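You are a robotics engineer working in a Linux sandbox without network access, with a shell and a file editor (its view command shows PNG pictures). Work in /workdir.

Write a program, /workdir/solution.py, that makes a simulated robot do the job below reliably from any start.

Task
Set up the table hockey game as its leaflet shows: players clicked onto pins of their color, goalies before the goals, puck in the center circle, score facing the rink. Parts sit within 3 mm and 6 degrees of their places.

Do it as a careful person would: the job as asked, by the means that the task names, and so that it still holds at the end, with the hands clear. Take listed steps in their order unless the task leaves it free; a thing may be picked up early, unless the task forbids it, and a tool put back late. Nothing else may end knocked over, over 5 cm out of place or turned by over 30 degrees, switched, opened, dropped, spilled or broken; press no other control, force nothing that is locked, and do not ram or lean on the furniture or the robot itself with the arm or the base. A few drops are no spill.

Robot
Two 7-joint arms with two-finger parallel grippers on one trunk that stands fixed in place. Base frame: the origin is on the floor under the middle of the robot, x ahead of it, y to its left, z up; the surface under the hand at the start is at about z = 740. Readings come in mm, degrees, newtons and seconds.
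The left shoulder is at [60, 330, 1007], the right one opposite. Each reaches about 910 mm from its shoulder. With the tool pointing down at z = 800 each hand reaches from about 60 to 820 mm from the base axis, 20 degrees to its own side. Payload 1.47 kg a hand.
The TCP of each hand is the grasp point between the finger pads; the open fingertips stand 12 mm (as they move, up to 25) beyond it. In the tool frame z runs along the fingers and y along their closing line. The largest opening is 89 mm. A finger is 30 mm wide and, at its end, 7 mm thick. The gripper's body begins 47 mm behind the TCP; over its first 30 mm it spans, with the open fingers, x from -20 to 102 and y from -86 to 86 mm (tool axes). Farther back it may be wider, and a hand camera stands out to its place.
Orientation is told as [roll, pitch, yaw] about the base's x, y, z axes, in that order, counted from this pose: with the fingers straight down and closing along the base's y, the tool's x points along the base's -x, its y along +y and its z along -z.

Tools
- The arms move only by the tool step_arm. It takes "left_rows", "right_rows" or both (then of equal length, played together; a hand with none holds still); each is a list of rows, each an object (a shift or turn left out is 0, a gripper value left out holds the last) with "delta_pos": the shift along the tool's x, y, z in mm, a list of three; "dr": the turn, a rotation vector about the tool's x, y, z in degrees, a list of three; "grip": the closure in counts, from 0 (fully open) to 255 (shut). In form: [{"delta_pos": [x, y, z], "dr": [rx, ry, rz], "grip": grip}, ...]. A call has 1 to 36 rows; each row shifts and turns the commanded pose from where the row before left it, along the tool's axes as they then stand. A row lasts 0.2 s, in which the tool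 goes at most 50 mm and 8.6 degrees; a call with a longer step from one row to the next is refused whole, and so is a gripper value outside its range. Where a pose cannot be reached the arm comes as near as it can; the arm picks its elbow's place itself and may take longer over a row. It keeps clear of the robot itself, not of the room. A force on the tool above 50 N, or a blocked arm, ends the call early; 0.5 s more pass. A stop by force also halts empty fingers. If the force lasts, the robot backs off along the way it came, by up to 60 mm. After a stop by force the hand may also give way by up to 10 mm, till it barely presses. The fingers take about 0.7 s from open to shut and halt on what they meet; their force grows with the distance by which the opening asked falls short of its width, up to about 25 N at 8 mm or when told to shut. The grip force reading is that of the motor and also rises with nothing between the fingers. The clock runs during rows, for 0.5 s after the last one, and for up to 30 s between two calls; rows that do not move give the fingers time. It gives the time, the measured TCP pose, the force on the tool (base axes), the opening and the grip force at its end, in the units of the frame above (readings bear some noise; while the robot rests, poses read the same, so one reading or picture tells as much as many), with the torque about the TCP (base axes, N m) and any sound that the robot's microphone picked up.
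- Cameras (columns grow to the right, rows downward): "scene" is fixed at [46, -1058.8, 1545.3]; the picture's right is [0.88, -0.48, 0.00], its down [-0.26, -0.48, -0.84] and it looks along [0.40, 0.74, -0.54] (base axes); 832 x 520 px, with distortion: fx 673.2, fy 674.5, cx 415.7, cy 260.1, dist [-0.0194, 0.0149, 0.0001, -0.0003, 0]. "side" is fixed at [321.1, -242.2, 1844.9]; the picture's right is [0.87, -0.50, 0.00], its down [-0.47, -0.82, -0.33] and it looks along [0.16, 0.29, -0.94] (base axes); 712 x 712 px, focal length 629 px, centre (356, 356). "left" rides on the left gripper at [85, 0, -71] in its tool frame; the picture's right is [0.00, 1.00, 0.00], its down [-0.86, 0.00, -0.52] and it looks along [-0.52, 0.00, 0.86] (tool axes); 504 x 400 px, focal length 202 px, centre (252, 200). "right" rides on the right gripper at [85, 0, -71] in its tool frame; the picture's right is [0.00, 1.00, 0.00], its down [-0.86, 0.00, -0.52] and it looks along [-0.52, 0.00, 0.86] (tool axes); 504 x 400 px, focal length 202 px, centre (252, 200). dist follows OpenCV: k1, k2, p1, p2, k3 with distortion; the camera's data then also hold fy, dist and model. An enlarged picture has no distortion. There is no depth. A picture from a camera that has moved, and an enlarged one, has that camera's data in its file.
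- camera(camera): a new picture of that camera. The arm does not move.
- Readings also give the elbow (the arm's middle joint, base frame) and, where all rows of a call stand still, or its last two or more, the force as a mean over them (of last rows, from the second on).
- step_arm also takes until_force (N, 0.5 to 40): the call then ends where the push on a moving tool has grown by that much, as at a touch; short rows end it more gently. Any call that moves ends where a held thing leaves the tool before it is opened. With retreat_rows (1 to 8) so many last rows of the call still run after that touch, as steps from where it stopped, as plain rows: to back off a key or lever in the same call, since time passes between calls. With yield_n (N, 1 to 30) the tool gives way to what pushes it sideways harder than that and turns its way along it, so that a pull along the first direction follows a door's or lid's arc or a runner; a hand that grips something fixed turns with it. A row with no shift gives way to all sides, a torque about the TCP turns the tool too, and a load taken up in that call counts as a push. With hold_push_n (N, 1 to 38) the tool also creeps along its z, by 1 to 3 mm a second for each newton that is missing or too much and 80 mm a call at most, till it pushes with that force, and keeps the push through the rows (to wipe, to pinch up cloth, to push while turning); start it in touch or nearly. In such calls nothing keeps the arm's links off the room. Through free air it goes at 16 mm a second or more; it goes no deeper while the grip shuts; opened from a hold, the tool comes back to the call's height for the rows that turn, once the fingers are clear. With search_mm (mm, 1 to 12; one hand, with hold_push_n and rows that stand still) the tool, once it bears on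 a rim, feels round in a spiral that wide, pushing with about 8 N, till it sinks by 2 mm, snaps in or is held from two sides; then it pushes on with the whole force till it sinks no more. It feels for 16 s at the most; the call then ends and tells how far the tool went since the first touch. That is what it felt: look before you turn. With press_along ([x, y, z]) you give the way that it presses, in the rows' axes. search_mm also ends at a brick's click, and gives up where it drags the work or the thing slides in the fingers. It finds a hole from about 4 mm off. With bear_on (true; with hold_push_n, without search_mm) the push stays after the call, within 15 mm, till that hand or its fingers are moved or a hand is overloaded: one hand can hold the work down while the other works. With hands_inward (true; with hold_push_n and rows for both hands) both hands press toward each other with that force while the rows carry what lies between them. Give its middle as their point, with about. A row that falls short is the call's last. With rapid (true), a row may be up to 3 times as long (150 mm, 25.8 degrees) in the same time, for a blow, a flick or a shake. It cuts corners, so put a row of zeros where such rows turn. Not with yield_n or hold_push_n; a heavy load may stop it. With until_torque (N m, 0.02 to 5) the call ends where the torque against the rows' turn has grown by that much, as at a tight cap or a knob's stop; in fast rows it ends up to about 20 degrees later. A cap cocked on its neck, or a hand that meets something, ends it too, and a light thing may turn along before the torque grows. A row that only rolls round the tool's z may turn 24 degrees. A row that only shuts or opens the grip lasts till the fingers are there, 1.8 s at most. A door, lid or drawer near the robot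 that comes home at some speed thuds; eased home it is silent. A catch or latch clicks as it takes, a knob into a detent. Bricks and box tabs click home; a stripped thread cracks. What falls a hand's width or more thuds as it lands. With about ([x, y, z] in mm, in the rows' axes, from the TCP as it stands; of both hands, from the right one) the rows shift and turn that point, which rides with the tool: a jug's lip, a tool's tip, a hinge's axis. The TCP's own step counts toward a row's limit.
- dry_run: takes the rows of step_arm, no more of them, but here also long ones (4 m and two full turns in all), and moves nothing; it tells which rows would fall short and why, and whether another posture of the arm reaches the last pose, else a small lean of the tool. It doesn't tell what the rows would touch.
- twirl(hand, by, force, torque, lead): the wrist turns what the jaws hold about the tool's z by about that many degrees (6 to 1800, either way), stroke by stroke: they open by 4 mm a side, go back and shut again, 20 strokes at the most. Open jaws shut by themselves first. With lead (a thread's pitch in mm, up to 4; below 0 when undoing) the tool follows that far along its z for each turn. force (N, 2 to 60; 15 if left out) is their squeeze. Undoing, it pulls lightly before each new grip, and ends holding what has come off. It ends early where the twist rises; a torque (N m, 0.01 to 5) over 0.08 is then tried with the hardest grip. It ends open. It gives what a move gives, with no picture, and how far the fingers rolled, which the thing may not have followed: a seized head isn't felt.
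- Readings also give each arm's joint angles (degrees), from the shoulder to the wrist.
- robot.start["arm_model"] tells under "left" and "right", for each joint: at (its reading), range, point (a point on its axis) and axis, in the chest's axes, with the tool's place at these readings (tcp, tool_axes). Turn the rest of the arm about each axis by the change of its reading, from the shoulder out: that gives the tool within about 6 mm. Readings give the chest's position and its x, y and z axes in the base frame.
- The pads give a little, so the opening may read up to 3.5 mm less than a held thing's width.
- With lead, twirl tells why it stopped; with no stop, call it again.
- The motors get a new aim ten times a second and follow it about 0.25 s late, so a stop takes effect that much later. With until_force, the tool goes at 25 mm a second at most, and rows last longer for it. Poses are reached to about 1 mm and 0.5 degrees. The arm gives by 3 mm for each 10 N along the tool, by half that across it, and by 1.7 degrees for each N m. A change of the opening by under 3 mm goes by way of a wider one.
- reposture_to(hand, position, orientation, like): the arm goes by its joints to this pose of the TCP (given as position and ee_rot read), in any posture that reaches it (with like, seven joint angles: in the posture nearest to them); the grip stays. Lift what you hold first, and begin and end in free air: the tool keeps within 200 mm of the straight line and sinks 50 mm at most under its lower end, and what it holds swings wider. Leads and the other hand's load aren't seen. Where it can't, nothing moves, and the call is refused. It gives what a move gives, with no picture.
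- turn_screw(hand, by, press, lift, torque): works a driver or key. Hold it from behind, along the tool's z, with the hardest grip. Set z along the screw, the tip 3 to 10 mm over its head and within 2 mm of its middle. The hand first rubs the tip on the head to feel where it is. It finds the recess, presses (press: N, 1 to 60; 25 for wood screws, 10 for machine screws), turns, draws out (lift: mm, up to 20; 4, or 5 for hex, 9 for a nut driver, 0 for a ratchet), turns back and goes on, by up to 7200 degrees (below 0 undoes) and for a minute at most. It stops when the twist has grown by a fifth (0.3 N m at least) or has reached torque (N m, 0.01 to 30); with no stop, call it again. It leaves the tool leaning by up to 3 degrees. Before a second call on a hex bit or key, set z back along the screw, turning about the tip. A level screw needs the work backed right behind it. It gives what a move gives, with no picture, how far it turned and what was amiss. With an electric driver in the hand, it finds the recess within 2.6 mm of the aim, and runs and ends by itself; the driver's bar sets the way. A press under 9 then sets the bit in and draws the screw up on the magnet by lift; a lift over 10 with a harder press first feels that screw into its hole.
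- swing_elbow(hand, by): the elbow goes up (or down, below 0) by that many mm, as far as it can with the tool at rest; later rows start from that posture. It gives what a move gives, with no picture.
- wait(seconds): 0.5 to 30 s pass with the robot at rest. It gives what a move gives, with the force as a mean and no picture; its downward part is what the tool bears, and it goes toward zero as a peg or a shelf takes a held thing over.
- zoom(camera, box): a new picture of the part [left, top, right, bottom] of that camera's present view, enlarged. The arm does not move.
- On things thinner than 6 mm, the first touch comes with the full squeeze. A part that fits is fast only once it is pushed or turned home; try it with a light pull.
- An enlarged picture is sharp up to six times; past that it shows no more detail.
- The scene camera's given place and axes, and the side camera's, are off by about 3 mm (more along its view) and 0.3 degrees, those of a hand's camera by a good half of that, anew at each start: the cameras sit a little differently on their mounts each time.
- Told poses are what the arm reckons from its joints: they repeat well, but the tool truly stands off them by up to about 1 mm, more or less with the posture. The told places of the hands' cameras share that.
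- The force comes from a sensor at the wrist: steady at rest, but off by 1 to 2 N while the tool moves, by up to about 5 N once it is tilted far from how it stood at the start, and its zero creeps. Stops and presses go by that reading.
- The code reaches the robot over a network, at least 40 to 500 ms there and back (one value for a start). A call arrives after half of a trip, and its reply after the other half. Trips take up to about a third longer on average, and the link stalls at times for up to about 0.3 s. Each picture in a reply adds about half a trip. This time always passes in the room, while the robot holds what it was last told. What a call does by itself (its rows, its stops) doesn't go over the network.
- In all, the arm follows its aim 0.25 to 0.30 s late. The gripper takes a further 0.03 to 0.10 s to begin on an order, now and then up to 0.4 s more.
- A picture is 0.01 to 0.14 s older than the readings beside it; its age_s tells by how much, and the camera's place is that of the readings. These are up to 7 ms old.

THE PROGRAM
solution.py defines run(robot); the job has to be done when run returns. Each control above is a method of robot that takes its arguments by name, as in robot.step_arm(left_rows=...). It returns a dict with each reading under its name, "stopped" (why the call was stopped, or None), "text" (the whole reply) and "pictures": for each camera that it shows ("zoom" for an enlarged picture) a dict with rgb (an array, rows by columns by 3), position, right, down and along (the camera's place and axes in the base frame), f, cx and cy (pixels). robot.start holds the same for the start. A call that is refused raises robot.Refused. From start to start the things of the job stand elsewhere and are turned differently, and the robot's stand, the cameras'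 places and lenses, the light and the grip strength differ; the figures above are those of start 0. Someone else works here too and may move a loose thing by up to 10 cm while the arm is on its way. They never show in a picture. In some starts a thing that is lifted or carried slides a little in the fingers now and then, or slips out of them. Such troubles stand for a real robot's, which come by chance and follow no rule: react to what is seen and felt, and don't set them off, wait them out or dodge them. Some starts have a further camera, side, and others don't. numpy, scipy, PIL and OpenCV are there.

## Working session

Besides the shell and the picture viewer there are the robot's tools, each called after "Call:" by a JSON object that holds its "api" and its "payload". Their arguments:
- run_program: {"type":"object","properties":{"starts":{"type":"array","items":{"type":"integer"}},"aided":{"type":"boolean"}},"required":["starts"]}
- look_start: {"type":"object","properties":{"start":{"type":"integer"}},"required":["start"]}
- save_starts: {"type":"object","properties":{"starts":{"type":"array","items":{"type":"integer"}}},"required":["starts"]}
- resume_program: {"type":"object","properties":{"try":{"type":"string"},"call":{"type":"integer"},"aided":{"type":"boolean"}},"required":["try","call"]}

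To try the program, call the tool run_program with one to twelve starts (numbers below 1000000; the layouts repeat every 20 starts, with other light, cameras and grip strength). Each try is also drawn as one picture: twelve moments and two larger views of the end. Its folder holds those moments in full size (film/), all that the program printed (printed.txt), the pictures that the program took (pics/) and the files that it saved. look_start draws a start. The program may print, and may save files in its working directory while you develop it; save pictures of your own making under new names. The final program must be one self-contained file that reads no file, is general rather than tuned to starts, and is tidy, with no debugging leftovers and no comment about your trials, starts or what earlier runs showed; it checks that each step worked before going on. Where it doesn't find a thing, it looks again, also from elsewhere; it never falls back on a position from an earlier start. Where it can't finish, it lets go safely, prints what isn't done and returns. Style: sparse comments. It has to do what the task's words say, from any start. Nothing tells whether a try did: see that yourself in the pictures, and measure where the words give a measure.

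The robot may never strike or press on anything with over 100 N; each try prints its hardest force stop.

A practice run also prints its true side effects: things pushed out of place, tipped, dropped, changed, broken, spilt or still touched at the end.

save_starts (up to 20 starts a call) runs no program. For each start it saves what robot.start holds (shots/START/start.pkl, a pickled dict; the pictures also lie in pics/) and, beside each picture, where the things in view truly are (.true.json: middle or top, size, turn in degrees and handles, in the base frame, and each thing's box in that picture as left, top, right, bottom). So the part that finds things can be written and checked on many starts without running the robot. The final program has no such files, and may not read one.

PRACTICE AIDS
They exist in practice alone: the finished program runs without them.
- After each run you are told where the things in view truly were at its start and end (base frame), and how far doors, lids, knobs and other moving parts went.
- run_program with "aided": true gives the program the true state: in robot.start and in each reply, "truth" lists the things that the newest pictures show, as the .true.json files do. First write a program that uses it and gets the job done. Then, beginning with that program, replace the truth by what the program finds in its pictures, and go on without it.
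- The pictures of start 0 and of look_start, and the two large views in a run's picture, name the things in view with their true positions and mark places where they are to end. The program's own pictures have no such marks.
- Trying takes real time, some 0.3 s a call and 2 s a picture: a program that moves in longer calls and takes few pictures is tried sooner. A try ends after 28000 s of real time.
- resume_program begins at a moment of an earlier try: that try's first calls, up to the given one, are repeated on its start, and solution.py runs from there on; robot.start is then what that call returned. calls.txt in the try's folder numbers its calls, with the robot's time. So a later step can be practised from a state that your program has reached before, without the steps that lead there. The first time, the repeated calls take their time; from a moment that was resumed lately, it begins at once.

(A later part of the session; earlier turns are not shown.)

View /workdir/my/t.png

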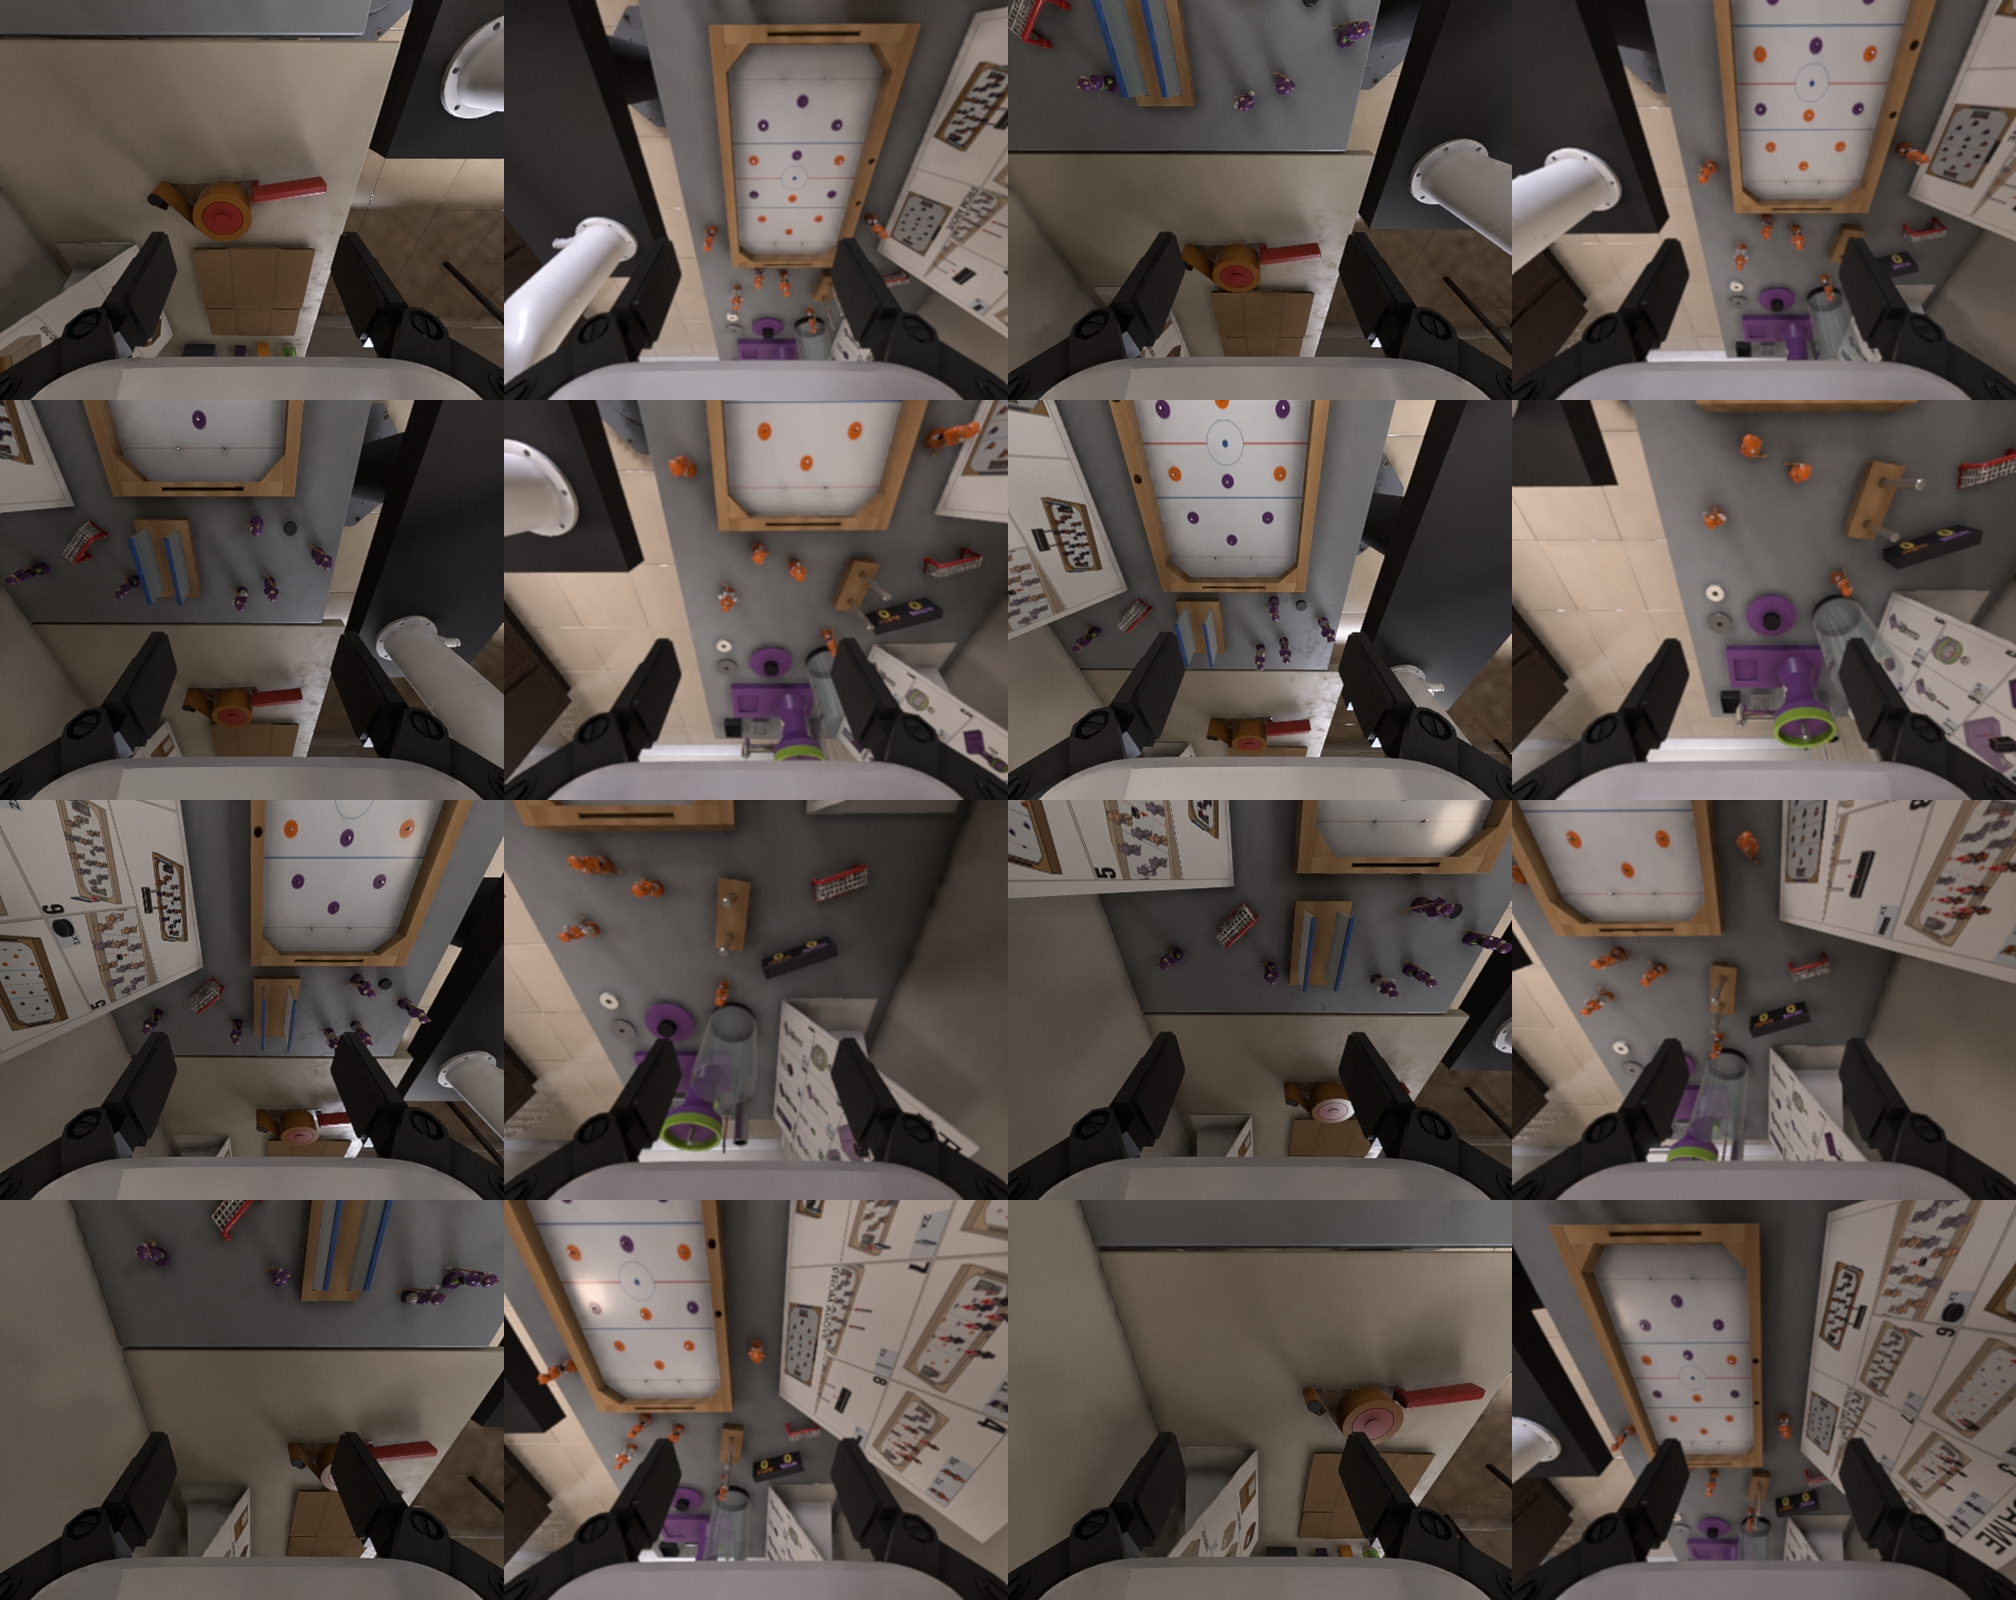

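```bash
cd /workdir; python3 - <<'E'
import pickle,json,glob,numpy as np
np.set_printoptions(precision=1,suppress=True,linewidth=200)
for s in range(20):
    d=pickle.load(open(f'shots/{s}/start.pkl','rb'))
    T={}
    for f in glob.glob(f'shots/{s}/pics/*.true.json'):
        for t in json.load(open(f))['things']: T[(t['name'],tuple(t['centre']))]=t
    P=d['pictures']
    print(s,sorted(P),[ (round(P[h]['f'],1),P[h]['cx'],P[h]['cy'],P[h]['rgb'].shape[:2],'dist' in P[h]) for h in ('left','right')],min(t['foot_top_z'][0] for t in T.values()),len(T),np.array(d['left_position']),np.array(d['right_position']),np.array(d['left_ee_rot']),np.array(d['right_ee_rot']),d['chest position'])
print(d.keys())
E
cat runs/010_start1/printed.txt | head -30; python3 - <<'E'
import pickle
for r in ('005_start0','007_start0','009_start0','010_start1','011_start1'):
    o=pickle.load(open(f'/workdir/runs/{r}/out.pkl','rb'))
    print(r,[(k,type(v).__name__) for k,v in o.items()] if isinstance(o,dict) else len(o))
E
```

```text
0 ['left', 'right', 'scene', 'side'] [(201.5, 252.0, 200.0, (400, 504), False), (201.5, 252.0, 200.0, (400, 504), False)] 740.0 16 [ 389.2  250.2 1073.7] [458.9 -59.9 996.9] [ 0.  -0.1  0.2] [0. 0. 0.] [-0.1, -0.1, 1007.1]
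1 ['left', 'right', 'scene', 'side'] [(201.5, 252.0, 200.0, (400, 504), False), (201.5, 252.0, 200.0, (400, 504), False)] 740.0 16 [ 360.5  153.  1091.5] [ 435.9 -155.6 1023.7] [0. 0. 0.] [0. 0. 0.] [0.1, 0.0, 1007.0]
2 ['left', 'right', 'scene', 'side'] [(201.5, 252.0, 200.0, (400, 504), False), (201.5, 252.0, 200.0, (400, 504), False)] 740.0 16 [ 526.1  397.  1021.7] [ 462.2   -4.4 1087.9] [0.  0.  0.1] [0.1 0.  0. ] [-0.2, 0.1, 1007.0]
3 ['left', 'right', 'scene', 'side'] [(201.5, 252.0, 200.0, (400, 504), False), (201.5, 252.0, 200.0, (400, 504), False)] 740.0 16 [ 467.9  331.3 1007.6] [ 446.7 -120.7  993.8] [ 0.  -0.1  0.1] [0. 0. 0.] [0.0, -0.0, 1006.9]
4 ['left', 'right', 'scene', 'side'] [(201.5, 252.0, 200.0, (400, 504), False), (201.5, 252.0, 200.0, (400, 504), False)] 740.0 16 [ 354.7  164.4 1093.3] [ 445.4 -125.5 1015.6] [0.1 0.3 0. ] [0. 0. 0.] [0.0, 0.0, 1007.2]
5 ['left', 'right', 'scene', 'side'] [(201.5, 252.0, 200.0, (400, 504), False), (201.5, 252.0, 200.0, (400, 504), False)] 740.0 16 [ 396.5  358.  1070. ] [ 492.3  -50.7 1042.7] [-0.1 -0.1  0. ] [0. 0. 0.] [-0.2, -0.1, 1006.8]
6 ['left', 'right', 'scene', 'side'] [(201.5, 252.0, 200.0, (400, 504), False), (201.5, 252.0, 200.0, (400, 504), False)] 740.0 16 [ 444.7  461.7 1067.8] [ 462.5   20.  1061. ] [0. 0. 0.] [0. 0. 0.] [0.2, -0.0, 1007.0]
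7 ['left', 'right', 'scene', 'side'] [(201.5, 252.0, 200.0, (400, 504), False), (201.5, 252.0, 200.0, (400, 504), False)] 740.0 16 [ 400.3  232.1 1071.7] [ 446.9 -121.5 1007.7] [ 0.  -0.1  0. ] [ 0.  -0.1  0. ] [0.0, -0.1, 1007.0]
8 ['left', 'right', 'scene', 'side'] [(201.5, 252.0, 200.0, (400, 504), False), (201.5, 252.0, 200.0, (400, 504), False)] 740.0 16 [ 442.7  239.1 1028.7] [ 445.3 -124.7 1002. ] [0. 0. 0.] [0.  0.  0.1] [0.0, -0.1, 1006.8]
9 ['left', 'right', 'scene', 'side'] [(201.5, 252.0, 200.0, (400, 504), False), (201.5, 252.0, 200.0, (400, 504), False)] 740.0 16 [ 396.6  357.9 1051.6] [462.6  14.  998.2] [-0.1 -0.1 -0.1] [-0.1  0.   0.1] [0.0, 0.0, 1006.9]
10 ['left', 'right', 'scene', 'side'] [(201.5, 252.0, 200.0, (400, 504), False), (201.5, 252.0, 200.0, (400, 504), False)] 740.0 16 [ 397.   237.7 1046.3] [ 443.7 -131.7 1023.6] [0. 0. 0.] [ 0.1 -0.1  0. ] [-0.2, 0.0, 1007.1]
11 ['left', 'right', 'scene', 'side'] [(201.5, 252.0, 200.0, (400, 504), False), (201.5, 252.0, 200.0, (400, 504), False)] 740.0 16 [ 430.   261.7 1070.8] [ 445.4 -127.  1001.7] [ 0.   0.1 -0.1] [0. 0. 0.] [0.0, -0.1, 1007.1]
12 ['left', 'right', 'scene', 'side'] [(201.5, 252.0, 200.0, (400, 504), False), (201.5, 252.0, 200.0, (400, 504), False)] 740.0 16 [ 397.8  237.3 1080.1] [ 497.6  -87.1 1007.1] [0.1 0.  0. ] [0.  0.  0.1] [0.2, 0.1, 1007.0]
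13 ['left', 'right', 'scene', 'side'] [(201.5, 252.0, 200.0, (400, 504), False), (201.5, 252.0, 200.0, (400, 504), False)] 740.0 16 [ 438.4  148.3 1026.2] [ 403.9 -227.3 1053.8] [0. 0. 0.] [-0.1 -0.1  0.2] [-0.1, 0.0, 1006.9]
14 ['left', 'right', 'scene', 'side'] [(201.5, 252.0, 200.0, (400, 504), False), (201.5, 252.0, 200.0, (400, 504), False)] 740.0 16 [443.5 267.7 986.3] [ 388.5  -49.8 1084. ] [-0.1 -0.1  0. ] [0. 0. 0.] [-0.1, 0.0, 1007.0]
15 ['left', 'right', 'scene', 'side'] [(201.5, 252.0, 200.0, (400, 504), False), (201.5, 252.0, 200.0, (400, 504), False)] 740.0 16 [ 410.7  213.5 1067.7] [ 384.6  -73.8 1054.5] [ 0.1 -0.2  0.1] [0.  0.  0.1] [0.1, 0.0, 1007.1]
16 ['left', 'right', 'scene', 'side'] [(201.5, 252.0, 200.0, (400, 504), False), (201.5, 252.0, 200.0, (400, 504), False)] 740.0 16 [ 437.8  148.7 1025.8] [ 420.2 -195.3 1044.4] [0.  0.  0.1] [ 0.   0.  -0.1] [0.1, 0.0, 1006.9]
17 ['left', 'right', 'scene', 'side'] [(201.5, 252.0, 200.0, (400, 504), False), (201.5, 252.0, 200.0, (400, 504), False)] 740.0 16 [ 466.8  396.4 1050.9] [ 550.    -7.9 1006.1] [ 0.1  0.1 -0.1] [-0.1 -0.1  0. ] [0.0, -0.0, 1007.1]
18 ['left', 'right', 'scene', 'side'] [(201.5, 252.0, 200.0, (400, 504), False), (201.5, 252.0, 200.0, (400, 504), False)] 740.0 16 [ 465.9  337.  1013.9] [ 445.2 -125.  1059.4] [ 0.  -0.1  0. ] [0.  0.  0.1] [0.0, 0.0, 1007.1]
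19 ['left', 'right', 'scene', 'side'] [(201.5, 252.0, 200.0, (400, 504), False), (201.5, 252.0, 200.0, (400, 504), False)] 740.0 16 [ 420.   194.8 1040. ] [ 596.8 -279.7  992.8] [0.  0.  0.1] [0.  0.  0.1] [-0.1, 0.0, 1006.9]
dict_keys(['stopped', 'text', 't', 'left_position', 'left_ee_rot', 'left_contact_force', 'left_ft_torque', 'left_grip_width', 'left_finger_force', 'left_joint angles', 'left_elbow', 'right_position', 'right_ee_rot', 'right_contact_force', 'right_ft_torque', 'right_grip_width', 'right_finger_force', 'right_joint angles', 'right_elbow', 'chest position', 'chest axes', 'pictures', 'arm_model'])
repost [ 11.6 -14.9   0.  126.9   0.   67.9 -78.4] [12.3, -14.9, -0.5, 127.0, -0.4, 67.9, -78.0] 2.3 [450.0, -249.8, 999.8]
repost [ -3.4 -26.5   0.  136.7  -0.   69.7  -3.4] [-2.7, -26.5, -0.8, 136.7, -0.1, 69.7, -3.2] 5.9 [399.7, 350.7, 1000.0]
sk w 23.9
SHORT right [450.7 158.1 974. ] [469.5  87.5 984.8] stopped in row 28 (right hand): the force on the tool passed its limit at 57 N (the readings are from after the stop) (hand on the other arm); the commanded pose is now the measured one
SHORT left [450. 120. 980.] [466.8 168.2 993.1] None
SHORT right [ 450. -250. 1000.] [ 445.2 -251.7 1006. ] None
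SHORT left [445.3 275.7 930. ] [437.8 263.9 929.9] None
goal w 65.1
SHORT right [449.3 184.9 986.7] [ 479.6  105.8 1005. ] stopped in row 27 (right hand): the force on the tool passed its limit at 50 N (the readings are from after the stop) (hand on the other arm); the commanded pose is now the measured one
SHORT left [450. 120. 980.] [469.7 175.1 987.1] None
SHORT right [ 450. -250. 1000.] [477.9 100.6 993.7] stopped in row 2 (right hand): the force on the tool passed its limit at 64 N (the readings are from after the stop) (hand on the other arm); the commanded pose is now the measured one
SHORT left [454. 161. 930.] [461.4 196.9 956.8] stopped in row 4 (right hand): the force on the tool passed its limit at 64 N (the readings are from after the stop) (hand on the other arm); the commanded pose is now the measured one
SHORT left [454.  161.  770.5] [450.7 159.4 768.5] None
SHORT left [454. 161. 930.] [437.2 168.8 895.5] None
SHORT left [ 450.  250. 1000.] [ 458.6  245.8 1032.4] None
SHORT right [ 558. -437.  930.] [475.2 101.1 971.6] None
SHORT right [ 558. -437.  787.] [476.1 100.7 971.4] None
board w 0.0
SHORT right [ 558. -437.  930.] [477.7  99.  971.6] None
SHORT right [ 450. -120.  980.] [477.9  98.6 971.6] None
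SHORT left [473.9  -2.3 945.6] [ 462.3  198.3 1011.6] None
SHORT right [ 450. -120.  980.] [477.5  97.8 961.9] None
SHORT left [ 450.  250. 1000.] [ 451.4  241.6 1002.9] None
SHORT right [ 558. -437.  930.] [480.4  96.3 973.1] None
SHORT right [ 558.  -437.   787.5] [480.9  94.2 973. ] None
SHORT right [ 558. -437.  930.] [482.6  92.7 973. ] None
005_start0 [('leafA', 'tuple'), ('leafB', 'tuple'), ('rink', 'tuple'), ('rinkR', 'tuple'), ('score', 'tuple'), ('posts', 'tuple'), ('goal', 'tuple'), ('screens', 'tuple'), ('screens2', 'tuple')]
007_start0 [('sk-10', 'tuple'), ('sk-55', 'tuple'), ('sk-100', 'tuple'), ('sk-145', 'tuple'), ('sk-190', 'tuple'), ('sk-235', 'tuple'), ('sk-280', 'tuple'), ('sk-305', 'tuple'), ('sktop', 'tuple'), ('go20', 'tuple'), ('go65', 'tuple'), ('go110', 'tuple'), ('go155', 'tuple'), ('go200', 'tuple'), ('go245', 'tuple'), ('go290', 'tuple'), ('go335', 'tuple'), ('gotop', 'tuple')]
009_start0 [('gy88', 'dict'), ('gy40', 'dict'), ('gx88', 'dict'), ('gx60', 'dict'), ('gx40', 'dict'), ('gx20', 'dict'), ('h90_800', 'dict'), ('h90_790', 'dict'), ('h90_780', 'dict'), ('h120_790', 'dict'), ('h150_790', 'dict'), ('h180_790', 'dict'), ('h180_805', 'dict'), ('h210_790', 'dict'), ('h240_790', 'dict'), ('h90_815', 'dict')]
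010_start1 [('rink0', 'dict'), ('rink1', 'dict'), ('rink2', 'dict'), ('det0', 'dict'), ('det1', 'dict'), ('det2', 'dict'), ('det3', 'dict'), ('det4', 'dict'), ('det5', 'dict'), ('det6', 'dict'), ('det7', 'dict'), ('det8', 'dict'), ('skhand', 'dict'), ('skunder', 'dict'), ('skunder2', 'dict'), ('goal0', 'dict'), ('goal1', 'dict'), ('goal2', 'dict'), ('goal3', 'dict'), ('goal4', 'dict'), ('goal5', 'dict'), ('goalhand', 'dict'), ('goalunder', 'dict'), ('goalunder2', 'dict'), ('boardhand', 'dict'), ('boardunder', 'dict'), ('boardunder2', 'dict')]
011_start1 [('skhand', 'dict'), ('skunder', 'dict'), ('skunder2', 'dict'), ('goalhand', 'dict'), ('goalunder', 'dict'), ('goalunder2', 'dict'), ('boardhand', 'dict'), ('boardunder', 'dict'), ('boardunder2', 'dict')]
```

```bash
mkdir -p /workdir/src /workdir/dev; cd /workdir/src
cat > 10_geom.py <<'E'
"""Sets up the table hockey game in the order of its leaflet.

Parts are found in the hand cameras' pictures by fitting the outlines of small solid models.
Lengths are in mm, angles in degrees, poses are 4x4 matrices in the base frame.
"""
import math
from itertools import product

import cv2
import numpy as np
from scipy import ndimage
from scipy.spatial import cKDTree
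from scipy.spatial.transform import Rotation

TABLE = 740.0
X, Y, Z = np.eye(3)
inv = np.linalg.inv
norm = np.linalg.norm


# ---------------------------------------------------------------- geometry

def unit(v):
    return v / (norm(v, axis=-1, keepdims=True) + 1e-12)


def wrap(angle):
    return (angle + 180) % 360 - 180


def turn(vector):
    return Rotation.from_rotvec(vector, degrees=True).as_matrix()


def turn_of(R):
    return Rotation.from_matrix(R).as_rotvec(degrees=True)


def frame(position=(0, 0, 0), R=np.eye(3)):
    T = np.eye(4)
    T[:3, :3], T[:3, 3] = R, position
    return T


def upright(x, y, z, yaw=0.0):
    return frame((x, y, z), turn(Z * yaw))


def shifted(T, shift):
    return frame(T[:3, 3] + shift, T[:3, :3])


def nudged(T, step):
    """Shifts a pose by step[:3] and turns it about its own origin by step[3:]."""
    return frame(T[:3, 3] + step[:3], turn(step[3:]) @ T[:3, :3])


def offset(A, B):
    return np.r_[A[:3, 3] - B[:3, 3], turn_of(A[:3, :3] @ B[:3, :3].T)]


def apply(T, points):
    return np.asarray(points, float) @ T[:3, :3].T + T[:3, 3]


def heading(v):
    return math.degrees(math.atan2(v[1], v[0]))


def lean(T):
    return math.degrees(math.acos(np.clip(T[2, 2], -1, 1)))


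def grid(*axes):
    return np.stack(np.meshgrid(*axes, indexing='ij'), -1)


E
cat > 20_solids.py <<'E'
# ---------------------------------------------------------------- solid models

BALL, ROD, BOX = range(3)


def ball(paint, centre, radii):
    return [(BALL, paint, np.array(centre, float), np.diag(np.ones(3) * radii))]


def box(paint, low, high):
    low, high = np.array(low, float), np.array(high, float)
    return [(BOX, paint, (low + high) / 2, np.diag(abs(high - low) / 2))]


def rod(paint, a, b, radii, shape=ROD):
    a, b = np.array(a, float), np.array(b, float)
    along = unit(b - a)
    u = unit(np.cross(Y if abs(along[1]) < 0.9 else Z, along))
    ru, rv = np.ones(2) * radii
    return [(shape, paint, (a + b) / 2, np.c_[u * ru, np.cross(along, u) * rv, (b - a) / 2])]


def disc(paint, x, y, low, high, radius):
    return rod(paint, (x, y, low), (x, y, high), radius)


def limb(paint, joints, radius):
    return sum([ball(paint, p, radius) for p in joints]
               + [rod(paint, a, b, radius) for a, b in zip(joints, joints[1:])], [])


class Model:
    """A body made of stretched unit balls, rods and boxes, each with its paint."""

    def __init__(self, solids, step=1.5):
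        self.shape, self.paint, self.centre, self.axes = map(np.array, zip(*solids))
        self.to_unit = inv(self.axes)
        seeds = []
        for i, (shape, size) in enumerate(zip(self.shape, norm(self.axes, axis=1))):
            def spread(length):
                n = int(np.clip(length / step, 2, 48))
                return (np.arange(n) + 0.5) / n * 2 - 1
            ring = np.pi * spread(2 * np.pi * size[0])
            if shape == BALL:
                seeds += [(i, 1, math.cos(a), math.sin(a), 0, 0, 0, 0) for a in ring]
            elif shape == ROD:
                for end in (-1, 1) if size[2] > 0.2 else (1,):
                    seeds += [(i, 0, math.cos(a), math.sin(a), end, -math.sin(a), math.cos(a), 0) for a in ring]
                    seeds += [(i, 2, end, 0, h, 0, 0, 1) for h in spread(2 * size[2]) if size[2] > 0.2]
            else:
                for k, a, b in product(range(3), (-1, 1), (-1, 1)):
                    seeds += [(i, 0, *np.roll((h, a, b), k), *np.roll(X, k)) for h in spread(2 * size[k])
                              if size[k] > 0.6]
        seeds = np.array(seeds)
        self.owner, self.sort = seeds[:, :2].T.astype(int)
        self.seed, self.tangent = seeds[:, 2:5], seeds[:, 5:]

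    def cast(self, eye, rays):
        """Distance to the first solid along each ray, and its index (-1 for none)."""
        depth = np.full((len(self.shape), len(rays)), np.inf, np.float32)
        origins = np.einsum('kij,kj->ki', self.to_unit, eye - self.centre)[..., None]
        with np.errstate(all='ignore'):
            for shape in set(self.shape):
                k = self.shape == shape
                o, d = origins[k], self.to_unit[k] @ rays.T
                n = (3, 2, 0)[shape]
                near, far = 0.0, np.inf
                if n:
                    a, b = (d[:, :n] ** 2).sum(1), (d[:, :n] * o[:, :n]).sum(1)
                    root = np.sqrt(b * b - a * ((o[:, :n] ** 2).sum(1) - 1))
                    near, far = (-b - root) / a, (-b + root) / a
                for j in range(n, 3):
                    mid, half = -o[:, j] / d[:, j], 1 / abs(d[:, j])
                    near, far = np.maximum(near, mid - half), np.minimum(far, mid + half)
                depth[k] = np.where((near < far) & (near > 0), near, np.inf)
        first = depth.min(0)
        return first, np.where(np.isfinite(first), depth.argmin(0), -1)

    def outline(self, eye):
        """Points where one paint ends as seen from the eye: point, outward normal, paint, paint beyond."""
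        i, point, tangent = self.owner, self.seed.copy(), self.tangent.copy()
        e = np.einsum('kij,kj->ki', self.to_unit, eye - self.centre)[i]
        k = self.sort == 1
        far = np.maximum(norm(e[k], axis=1, keepdims=True), 1.001)
        u = unit(np.cross(e[k], (0.31, 0.95, 0.04)))
        v = np.cross(unit(e[k]), u)
        c, s = point[k, :1], point[k, 1:2]
        point[k] = e[k] / far ** 2 + np.sqrt(1 - far ** -2) * (c * u + s * v)
        tangent[k] = c * v - s * u
        k = self.sort == 2
        a = np.arctan2(e[k, 1], e[k, 0]) + point[k, 0] * np.arccos(1 / np.maximum(norm(e[k, :2], axis=1), 1))
        point[k, 0], point[k, 1] = np.cos(a), np.sin(a)
        point = self.centre[i] + np.einsum('nij,nj->ni', self.axes[i], point)
        normal = unit(np.cross(np.einsum('nij,nj->ni', self.axes[i], tangent), point - eye))
        depth, hit = self.cast(eye, unit(np.r_[point - 0.25 * normal, point + 0.25 * normal] - eye))
        depth, hit = depth.reshape(2, -1), hit.reshape(2, -1)
        flip = hit[0] != i
        own, other = np.where(flip, hit[::-1], hit)
        paint = np.r_[self.paint, ['']]
        keep = (own == i) & (paint[other] != paint[i]) & \
               (np.where(flip, depth[0], depth[1]) > norm(point - eye, axis=1) - 1.5)
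        normal[flip] *= -1
        return point[keep], normal[keep], paint[i[keep]], paint[other[keep]]


E
cat > 30_view.py <<'E'
# ---------------------------------------------------------------- pictures

# hue, its tolerance, and the saturation range, in the plane of log(R/G) and log(B/G)
PAINTS = {'orange': (-52, 20, 0.95, 9), 'wood': (-57, 18, 0.36, 1.2), 'purple': (56, 26, 0.33, 9),
          'red': (-3, 18, 0.55, 9), 'blue': (130, 26, 0.36, 9), 'green': (-103, 16, 0.55, 9),
          'yellow': (-88, 14, 0.45, 9)}


def ramp(value, low, high):
    return np.clip((value - low) / (high - low), 0, 1)


def sample(image, uv):
    """Bilinear values of an image at any array of pixel places."""
    flat = np.zeros((-(-uv[..., 0].size // 512) * 512 or 512, 2), np.float32)
    flat[:uv[..., 0].size] = uv.reshape(-1, 2)
    out = cv2.remap(image, flat.reshape(-1, 512, 2), None, cv2.INTER_LINEAR, borderMode=cv2.BORDER_REPLICATE)
    return out.reshape(len(flat), -1)[:uv[..., 0].size].reshape(uv.shape[:-1] + image.shape[2:])


class Camera:
    """What has been learnt about a hand camera: the error of its mount, and its colour cast."""

    def __init__(self):
        self.mount = np.zeros(6)
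        self.tint = np.zeros(2)


class View:
    def __init__(self, picture, camera, tool=None, hand=None):
        self.rgb = picture['rgb'].astype(np.float32)
        self.told = frame(picture['position'], np.c_[picture['right'], picture['down'], picture['along']])
        self.f, self.middle = picture['f'], np.array([picture['cx'], picture['cy']]) - 0.5
        self.camera, self.tool, self.hand = camera, tool, hand
        self.maps = {}
        self.align()

    def align(self):
        self.pose = self.told @ nudged(np.eye(4), self.camera.mount)
        self.eye = self.pose[:3, 3]

    def project(self, points):
        local = (points - self.eye) @ self.pose[:3, :3]
        return self.middle + self.f * local[..., :2] / np.maximum(local[..., 2:], 1e-3)

    def rays(self, uv):
        return unit(np.concatenate([(uv - self.middle) / self.f, np.ones_like(uv[..., :1])], -1) @ self.pose[:3, :3].T)

    def inside(self, uv, border=2):
        return ((uv > border) & (uv < np.array(self.rgb.shape[1::-1]) - 1 - border)).all(-1)

    def chroma(self):
        r, g, b = np.log(cv2.GaussianBlur(self.rgb, (0, 0), 0.8) + 3).transpose(2, 0, 1)
        return r - g - np.float32(self.camera.tint[0]), b - g - np.float32(self.camera.tint[1])

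    def map(self, paint):
        """An image that is higher by about 1 on that paint than beside it."""
        if paint not in self.maps:
            if paint in PAINTS:
                hue, spread, low, high = PAINTS[paint]
                a, b = self.chroma()
                strength = np.hypot(a, b)
                found = np.exp(-0.5 * (wrap(np.degrees(np.arctan2(b, a)) - hue) / spread) ** 4)
                found *= ramp(strength, 0.65 * low, 1.2 * low) * ramp(-strength, -1.2 * high, -0.85 * high)
            else:
                found = np.log2(cv2.GaussianBlur(self.rgb.max(2), (0, 0), 0.6) + 4) * (-1.3 if paint == 'black' else 1.3)
            self.maps[paint] = found.astype(np.float32)
        return self.maps[paint]

    def contrast(self, paints, inner, outer):
        """How well each pair of pixel places shows its paint ending between them (-1 to 1)."""
        result = np.zeros(inner.shape[:-1], np.float32)
        for paint in set(paints):
            k = paints == paint
            step = sample(self.map(paint), inner[k]) - sample(self.map(paint), outer[k])
            result[k] = np.clip(2 * abs(step) if paint == 'steel' else step, -1, 1)
        return result

    def outline(self, model, pose, others=()):
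        """The model's visible outline: points in its own frame, pixel places, pixel normals, paints."""
        point, normal, paint, _ = model.outline(apply(inv(pose), self.eye))
        world = apply(pose, point)
        uv = self.project(world)
        keep = self.inside(uv) & (paint != 'none')
        blockers = list(others) + ([(self.hand, self.tool)] if self.hand else [])
        for blocker, place in blockers:
            eye, local = apply(inv(place), self.eye), apply(inv(place), world[keep])
            keep[keep] = blocker.cast(eye, unit(local - eye))[0] > norm(local - eye, axis=1) - 1
        across = self.project(apply(pose, point[keep] + normal[keep])) - uv[keep]
        # the picture is not square to off-axis rays, so the normal is taken from the projected tangent
        along = self.project(world[keep] + np.cross(normal[keep] @ pose[:3, :3].T, unit(world[keep] - self.eye))) - uv[keep]
        normal = unit(along[:, ::-1] * (1, -1))
        scale = (normal * across).sum(1, keepdims=True)
        return point[keep], uv[keep], normal * np.sign(scale), abs(scale[:, 0]), paint[keep]

    def edges(self, model, pose, reach, others=()):
        """Seeks the true edge within reach mm of each outline point."""
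        point, uv, normal, scale, paint = self.outline(model, pose, others)
        if not len(point):
            return None
        span = np.maximum(reach * scale, 2.0)[:, None]
        steps = np.linspace(-1, 1, 25) * span

        def at(shift):
            return uv[:, None] + (steps + shift)[..., None] * normal[:, None]
        side = np.clip(0.45 * scale, 1.2, 3.0)[:, None]
        slope = norm(sample(self.rgb, at(0.8)) - sample(self.rgb, at(-0.8)), axis=-1)
        fits = np.maximum(self.contrast(paint, at(-side), at(side)), 0) * self.inside(at(0))
        merit = fits * slope * np.exp(-0.9 * (steps / span) ** 2)
        rows, best = np.arange(len(point)), merit.argmax(1)
        near = np.clip(best[:, None] + (-1, 0, 1), 0, 24)
        bump = (fits * slope)[rows[:, None], near] ** 2 + 1e-9
        found = (steps[rows[:, None], near] * bump).sum(1) / bump.sum(1)
        weight = fits[rows, best] * ramp(slope[rows, best], 1.5, 6) * (best > 0) * (best < 24)
        return point, uv + found[:, None] * normal, normal / scale[:, None], weight


def solve(misses, weights, start, prior, tolerance):
    """Robust least squares about zero with prior deviations; misses(x) is in mm."""
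    x = start.copy()
    for _ in range(3):
        r = misses(x)
        J = np.stack([(misses(x + 0.01 * e) - r) / 0.01 for e in np.eye(len(x))], 1)
        w = weights / (1 + (r / tolerance) ** 2) ** 2
        x -= np.linalg.solve(J.T @ (J * w[:, None]) + np.diag(prior ** -2.0), J.T @ (w * r) + x / prior ** 2)
    return x


def fit(model, pose, views, prior, reaches=(3, 1.5, 0.8), others=(), pivot=None):
    """Fits a pose to the edges in the views. The prior's six deviations are in the pivot's frame.

    Returns the pose and the share of the outline that was found in place.
    """
    pivot = frame(pose[:3, 3]) if pivot is None else pivot
    rest, prior = inv(pivot) @ pose, np.array(prior, float) + 1e-3
    x = np.zeros(6)

    def placed(x):
        return pivot @ nudged(np.eye(4), x) @ rest

    def misses(x):
        T = placed(x)
        return np.concatenate([((v.project(apply(T, p)) - uv) * n).sum(1) for v, (p, uv, n, _) in seen])
    for reach in reaches:
        seen = [(v, e) for v in views if (e := v.edges(model, placed(x), reach, others))]
        if not seen:
            return pose, 0.0
        weights = np.concatenate([e[3] for _, e in seen])
        x = solve(misses, weights * 600 * len(seen) / max(len(weights), 60), x, prior, 0.6 * reach)
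    return placed(x), float(np.mean(weights * (abs(misses(x)) < max(0.7, 0.6 * reaches[-1]))))


def match(model, poses, views, radius, step, side=1.0):
    """The best of some poses, each tried at level shifts up to radius. Returns its score and the pose."""
    ticks = np.arange(-radius, radius + 0.01, step)
    shifts = grid(ticks, ticks, [0.0]).reshape(-1, 3)
    best = -1.0, poses[0]
    for pose in poses:
        total, count = np.zeros(len(shifts)), 0
        for view in views:
            point, _, normal, scale, paint = view.outline(model, pose)
            if len(point):
                uv = view.project(apply(pose, point)[:, None] + shifts)
                out = (normal * np.maximum(side * scale, 1.2)[:, None])[:, None]
                total += view.contrast(paint, uv - out, uv + out).sum(0)
                count += len(point)
        score = total / max(count, 0.06 * len(model.owner))
        if score.max() > best[0]:
            best = float(score.max()), shifted(pose, shifts[score.argmax()])
    return best


E
cat > ../dev/lib.py <<'E'
import glob,pickle,json,sys,time,os
for _f in sorted(glob.glob('/workdir/src/[0-9]*.py')):
    exec(compile(open(_f).read(),_f,'exec'),globals())
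np.set_printoptions(precision=2,suppress=True,linewidth=200)
def load(r): return pickle.load(open(f'/workdir/runs/{r}/out.pkl','rb'))
COL={'orange':(255,255,0),'purple':(0,255,0),'wood':(0,255,255),'black':(255,0,255),'white':(255,0,0),'red':(0,255,255),'blue':(255,255,0),'green':(255,0,0),'steel':(0,255,0),'yellow':(255,0,0)}
def draw(v,items,k=1,rot=True,gain=1.0):
    im=cv2.resize(np.clip(v.rgb*gain,0,255).astype('u1'),None,fx=k,fy=k,interpolation=cv2.INTER_CUBIC)
    for m,T in items:
        p,uv,n,s,pa=v.outline(m,T)
        for q,c in zip(uv,pa):
            x,y=np.round((q+.5)*k-.5).astype(int); im[y:y+1+(k>1),x:x+1+(k>1)]=COL.get(c,(255,255,255))
    return im[::-1,::-1] if rot else im
def sheet(ims,n=4,name='/workdir/my/t.png'):
    ims=list(ims)
    while len(ims)%n: ims.append(ims[0]*0)
    cv2.imwrite(name,np.vstack([np.hstack(ims[j:j+n]) for j in range(0,len(ims),n)])[...,::-1])
def show(T): return f'{T[:3,3].round(2)} yaw {heading(T[:3,0]):.2f} lean {lean(T):.2f}'
def refine(build,P,free,groups,reaches=(2,1.2,.8,.6),pp=(3,3,3,3,3,5),cams=(),sig=1.5,verbose=True):
    """build(P)->solids; groups: list of [pose,views]; free: names in P"""
    P={k:np.array(v,float) for k,v in P.items()}
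    idx=[(k,j) for k in free for j in range(P[k].size)]
    n=len(idx); x=np.zeros(n+6*len(groups)+6*len(cams)); m0=[c.mount.copy() for c in cams]
    prior=np.r_[np.full(n,sig),np.tile(np.array(pp)+1e-3,len(groups)),np.tile([2,2,3,.25,.25,.25],len(cams))]
    def par(x):
        Q={k:v.copy() for k,v in P.items()}
        for (k,j),d in zip(idx,x): Q[k].flat[j]+=d
        return Q
    def setc(x):
        for i,c in enumerate(cams): c.mount=m0[i]+x[n+6*len(groups)+6*i:][:6]
        for g in groups:
            for v in g[1]: v.align()
    for reach in reaches:
        setc(x); M=Model(build(par(x)),P.get('step',1.0)); seen=[]
        for gi,(T,views) in enumerate(groups):
            T=nudged(T,x[n+6*gi:][:6])
            for v in views:
                e=v.edges(M,T,reach)
                if not e: continue
                u=np.einsum('kij,nkj->nki',M.to_unit,e[0][:,None]-M.centre)
                r=np.where(M.shape==BALL,norm(u,axis=2),np.where(M.shape==ROD,np.maximum(norm(u[...,:2],axis=2),abs(u[...,2])),abs(u).max(2)))
                o=abs(r-1).argmin(1)
                seen.append((gi,v,o,u[np.arange(len(o)),o],e))
        def misses(x):
            setc(x); S=build(par(x)); c=np.array([s[2] for s in S]); A=np.array([s[3] for s in S])
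            return np.concatenate([((v.project(apply(nudged(groups[gi][0],x[n+6*gi:][:6]),c[o]+np.einsum('nij,nj->ni',A[o],u)))-e[1])*e[2]).sum(1) for gi,v,o,u,e in seen])
        w=np.concatenate([s[4][3] for s in seen])
        x=solve(misses,w*3,x,prior,.6*reach); r=misses(x)
        if verbose: print('reach',reach,'n',len(r),'rms',np.sqrt(np.average(np.minimum(r*r,1),weights=w)).round(3),'w',w.mean().round(2))
    for gi,g in enumerate(groups): g[0]=nudged(g[0],x[n+6*gi:][:6])
    Q=par(x)
    if verbose:
        for k in free: print(k,Q[k].round(2).tolist())
        for g in groups: print(show(g[0]))
        for c in cams: print('mount',c.mount)
    return Q
E
cat > ../dev/rink1.py <<'E'
exec(open('/workdir/dev/lib.py').read())
o=load('010_start1'); cam=Camera()
V=[View(o[k],cam) for k in o if k.startswith(('rink','det'))]
P=dict(floor=15,top=40,half=(212,126),inner=(194,108),g=125,d=(92,58),c=44,w=(35,74),r=9.5,gp=(154,30.5),blue=65,hole=(40.5,117.4),hr=5.5,slot=(203,2.5,56),dot=4,step=2,ph=9,lw=(.6,.9))
def build(P):
    f,t=P['floor'],P['top'];a,b=P['half'];c,d=P['inner'];S=[]
    for s in (-1,1):
        S+=box('wood',(-a,s*d,0),(a,s*b,t))+box('wood',(s*c,-b,0),(s*a,b,t))
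        col='orange' if s>0 else 'purple'
        for x,y in [(P['g'],0),(P['c'],0),P['d'],P['d']*(1,-1),P['w']*(-1,1),P['w']*(-1,-1)]:
            S+=disc(col,s*x,y,f,f+.05,P['r'])+disc('none',s*x,y,f,f+P['ph'],1.5)
        S+=box('blue',(s*P['blue']-P['lw'][0],-d,f),(s*P['blue']+P['lw'][0],d,f+.05))
        S+=box('red',(-P['lw'][1],s*25,f),(P['lw'][1],s*d,f+.05))
        S+=disc('black',s*P['hole'][0],P['hole'][1],t,t+.05,P['hr'])
        x,w,l=P['slot'];S+=box('black',(s*x-w,-l,t),(s*x+w,l,t+.05))
    S+=disc('blue',0,0,f,f+.05,P['dot'])+box('none',(-c,-d,0),(c,d,f))
    return S
g=[[upright(471,-120,740,-90),V]]
P=refine(build,P,['floor','g','d','c','w','r','blue'],g,reaches=(5,4,3),pp=(3,3,0,0,0,1),sig=5)
P=refine(build,P,['floor','top','half','inner','g','d','c','w','r','blue','hole','hr','slot','dot','lw'],g,reaches=(3,2,1.5,1,.7),pp=(3,3,0,0,0,1),cams=[cam],sig=4)
M=Model(build(P),2)
sheet([draw(v,[(M,g[0][0])]) for v in V])
E
cd ..; time python3 dev/rink1.py
```

```text
reach 5 n 8314 rms 0.773 w 0.57
reach 4 n 8155 rms 0.758 w 0.58
reach 3 n 8152 rms 0.743 w 0.57
floor 17.23
g 126.6
d [92.51, 58.41]
c 43.43
w [34.23, 74.2]
r 8.81
blue 63.84
[ 471.58 -119.12  740.  ] yaw -90.01 lean 0.00
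reach 3 n 8152 rms 0.289 w 0.57
reach 2 n 8134 rms 0.231 w 0.58
reach 1.5 n 8147 rms 0.226 w 0.58
reach 1 n 8147 rms 0.223 w 0.59
reach 0.7 n 8148 rms 0.211 w 0.58
floor 16.64
top 39.48
half [210.46, 125.06]
inner [192.69, 107.89]
g 126.07
d [91.93, 58.02]
c 42.98
w [33.9, 73.9]
r 8.83
blue 63.94
hole [39.99, 116.31]
hr 5.19
slot [201.29, 2.16, 55.22]
dot 3.75
lw [0.65, 0.74]
[ 470.89 -119.33  740.  ] yaw -90.04 lean 0.00
mount [-1.51 -1.21  4.34 -0.14 -0.05 -0.06]
real	0m6.051s
user	0m6.986s
sys	0m0.611s
```

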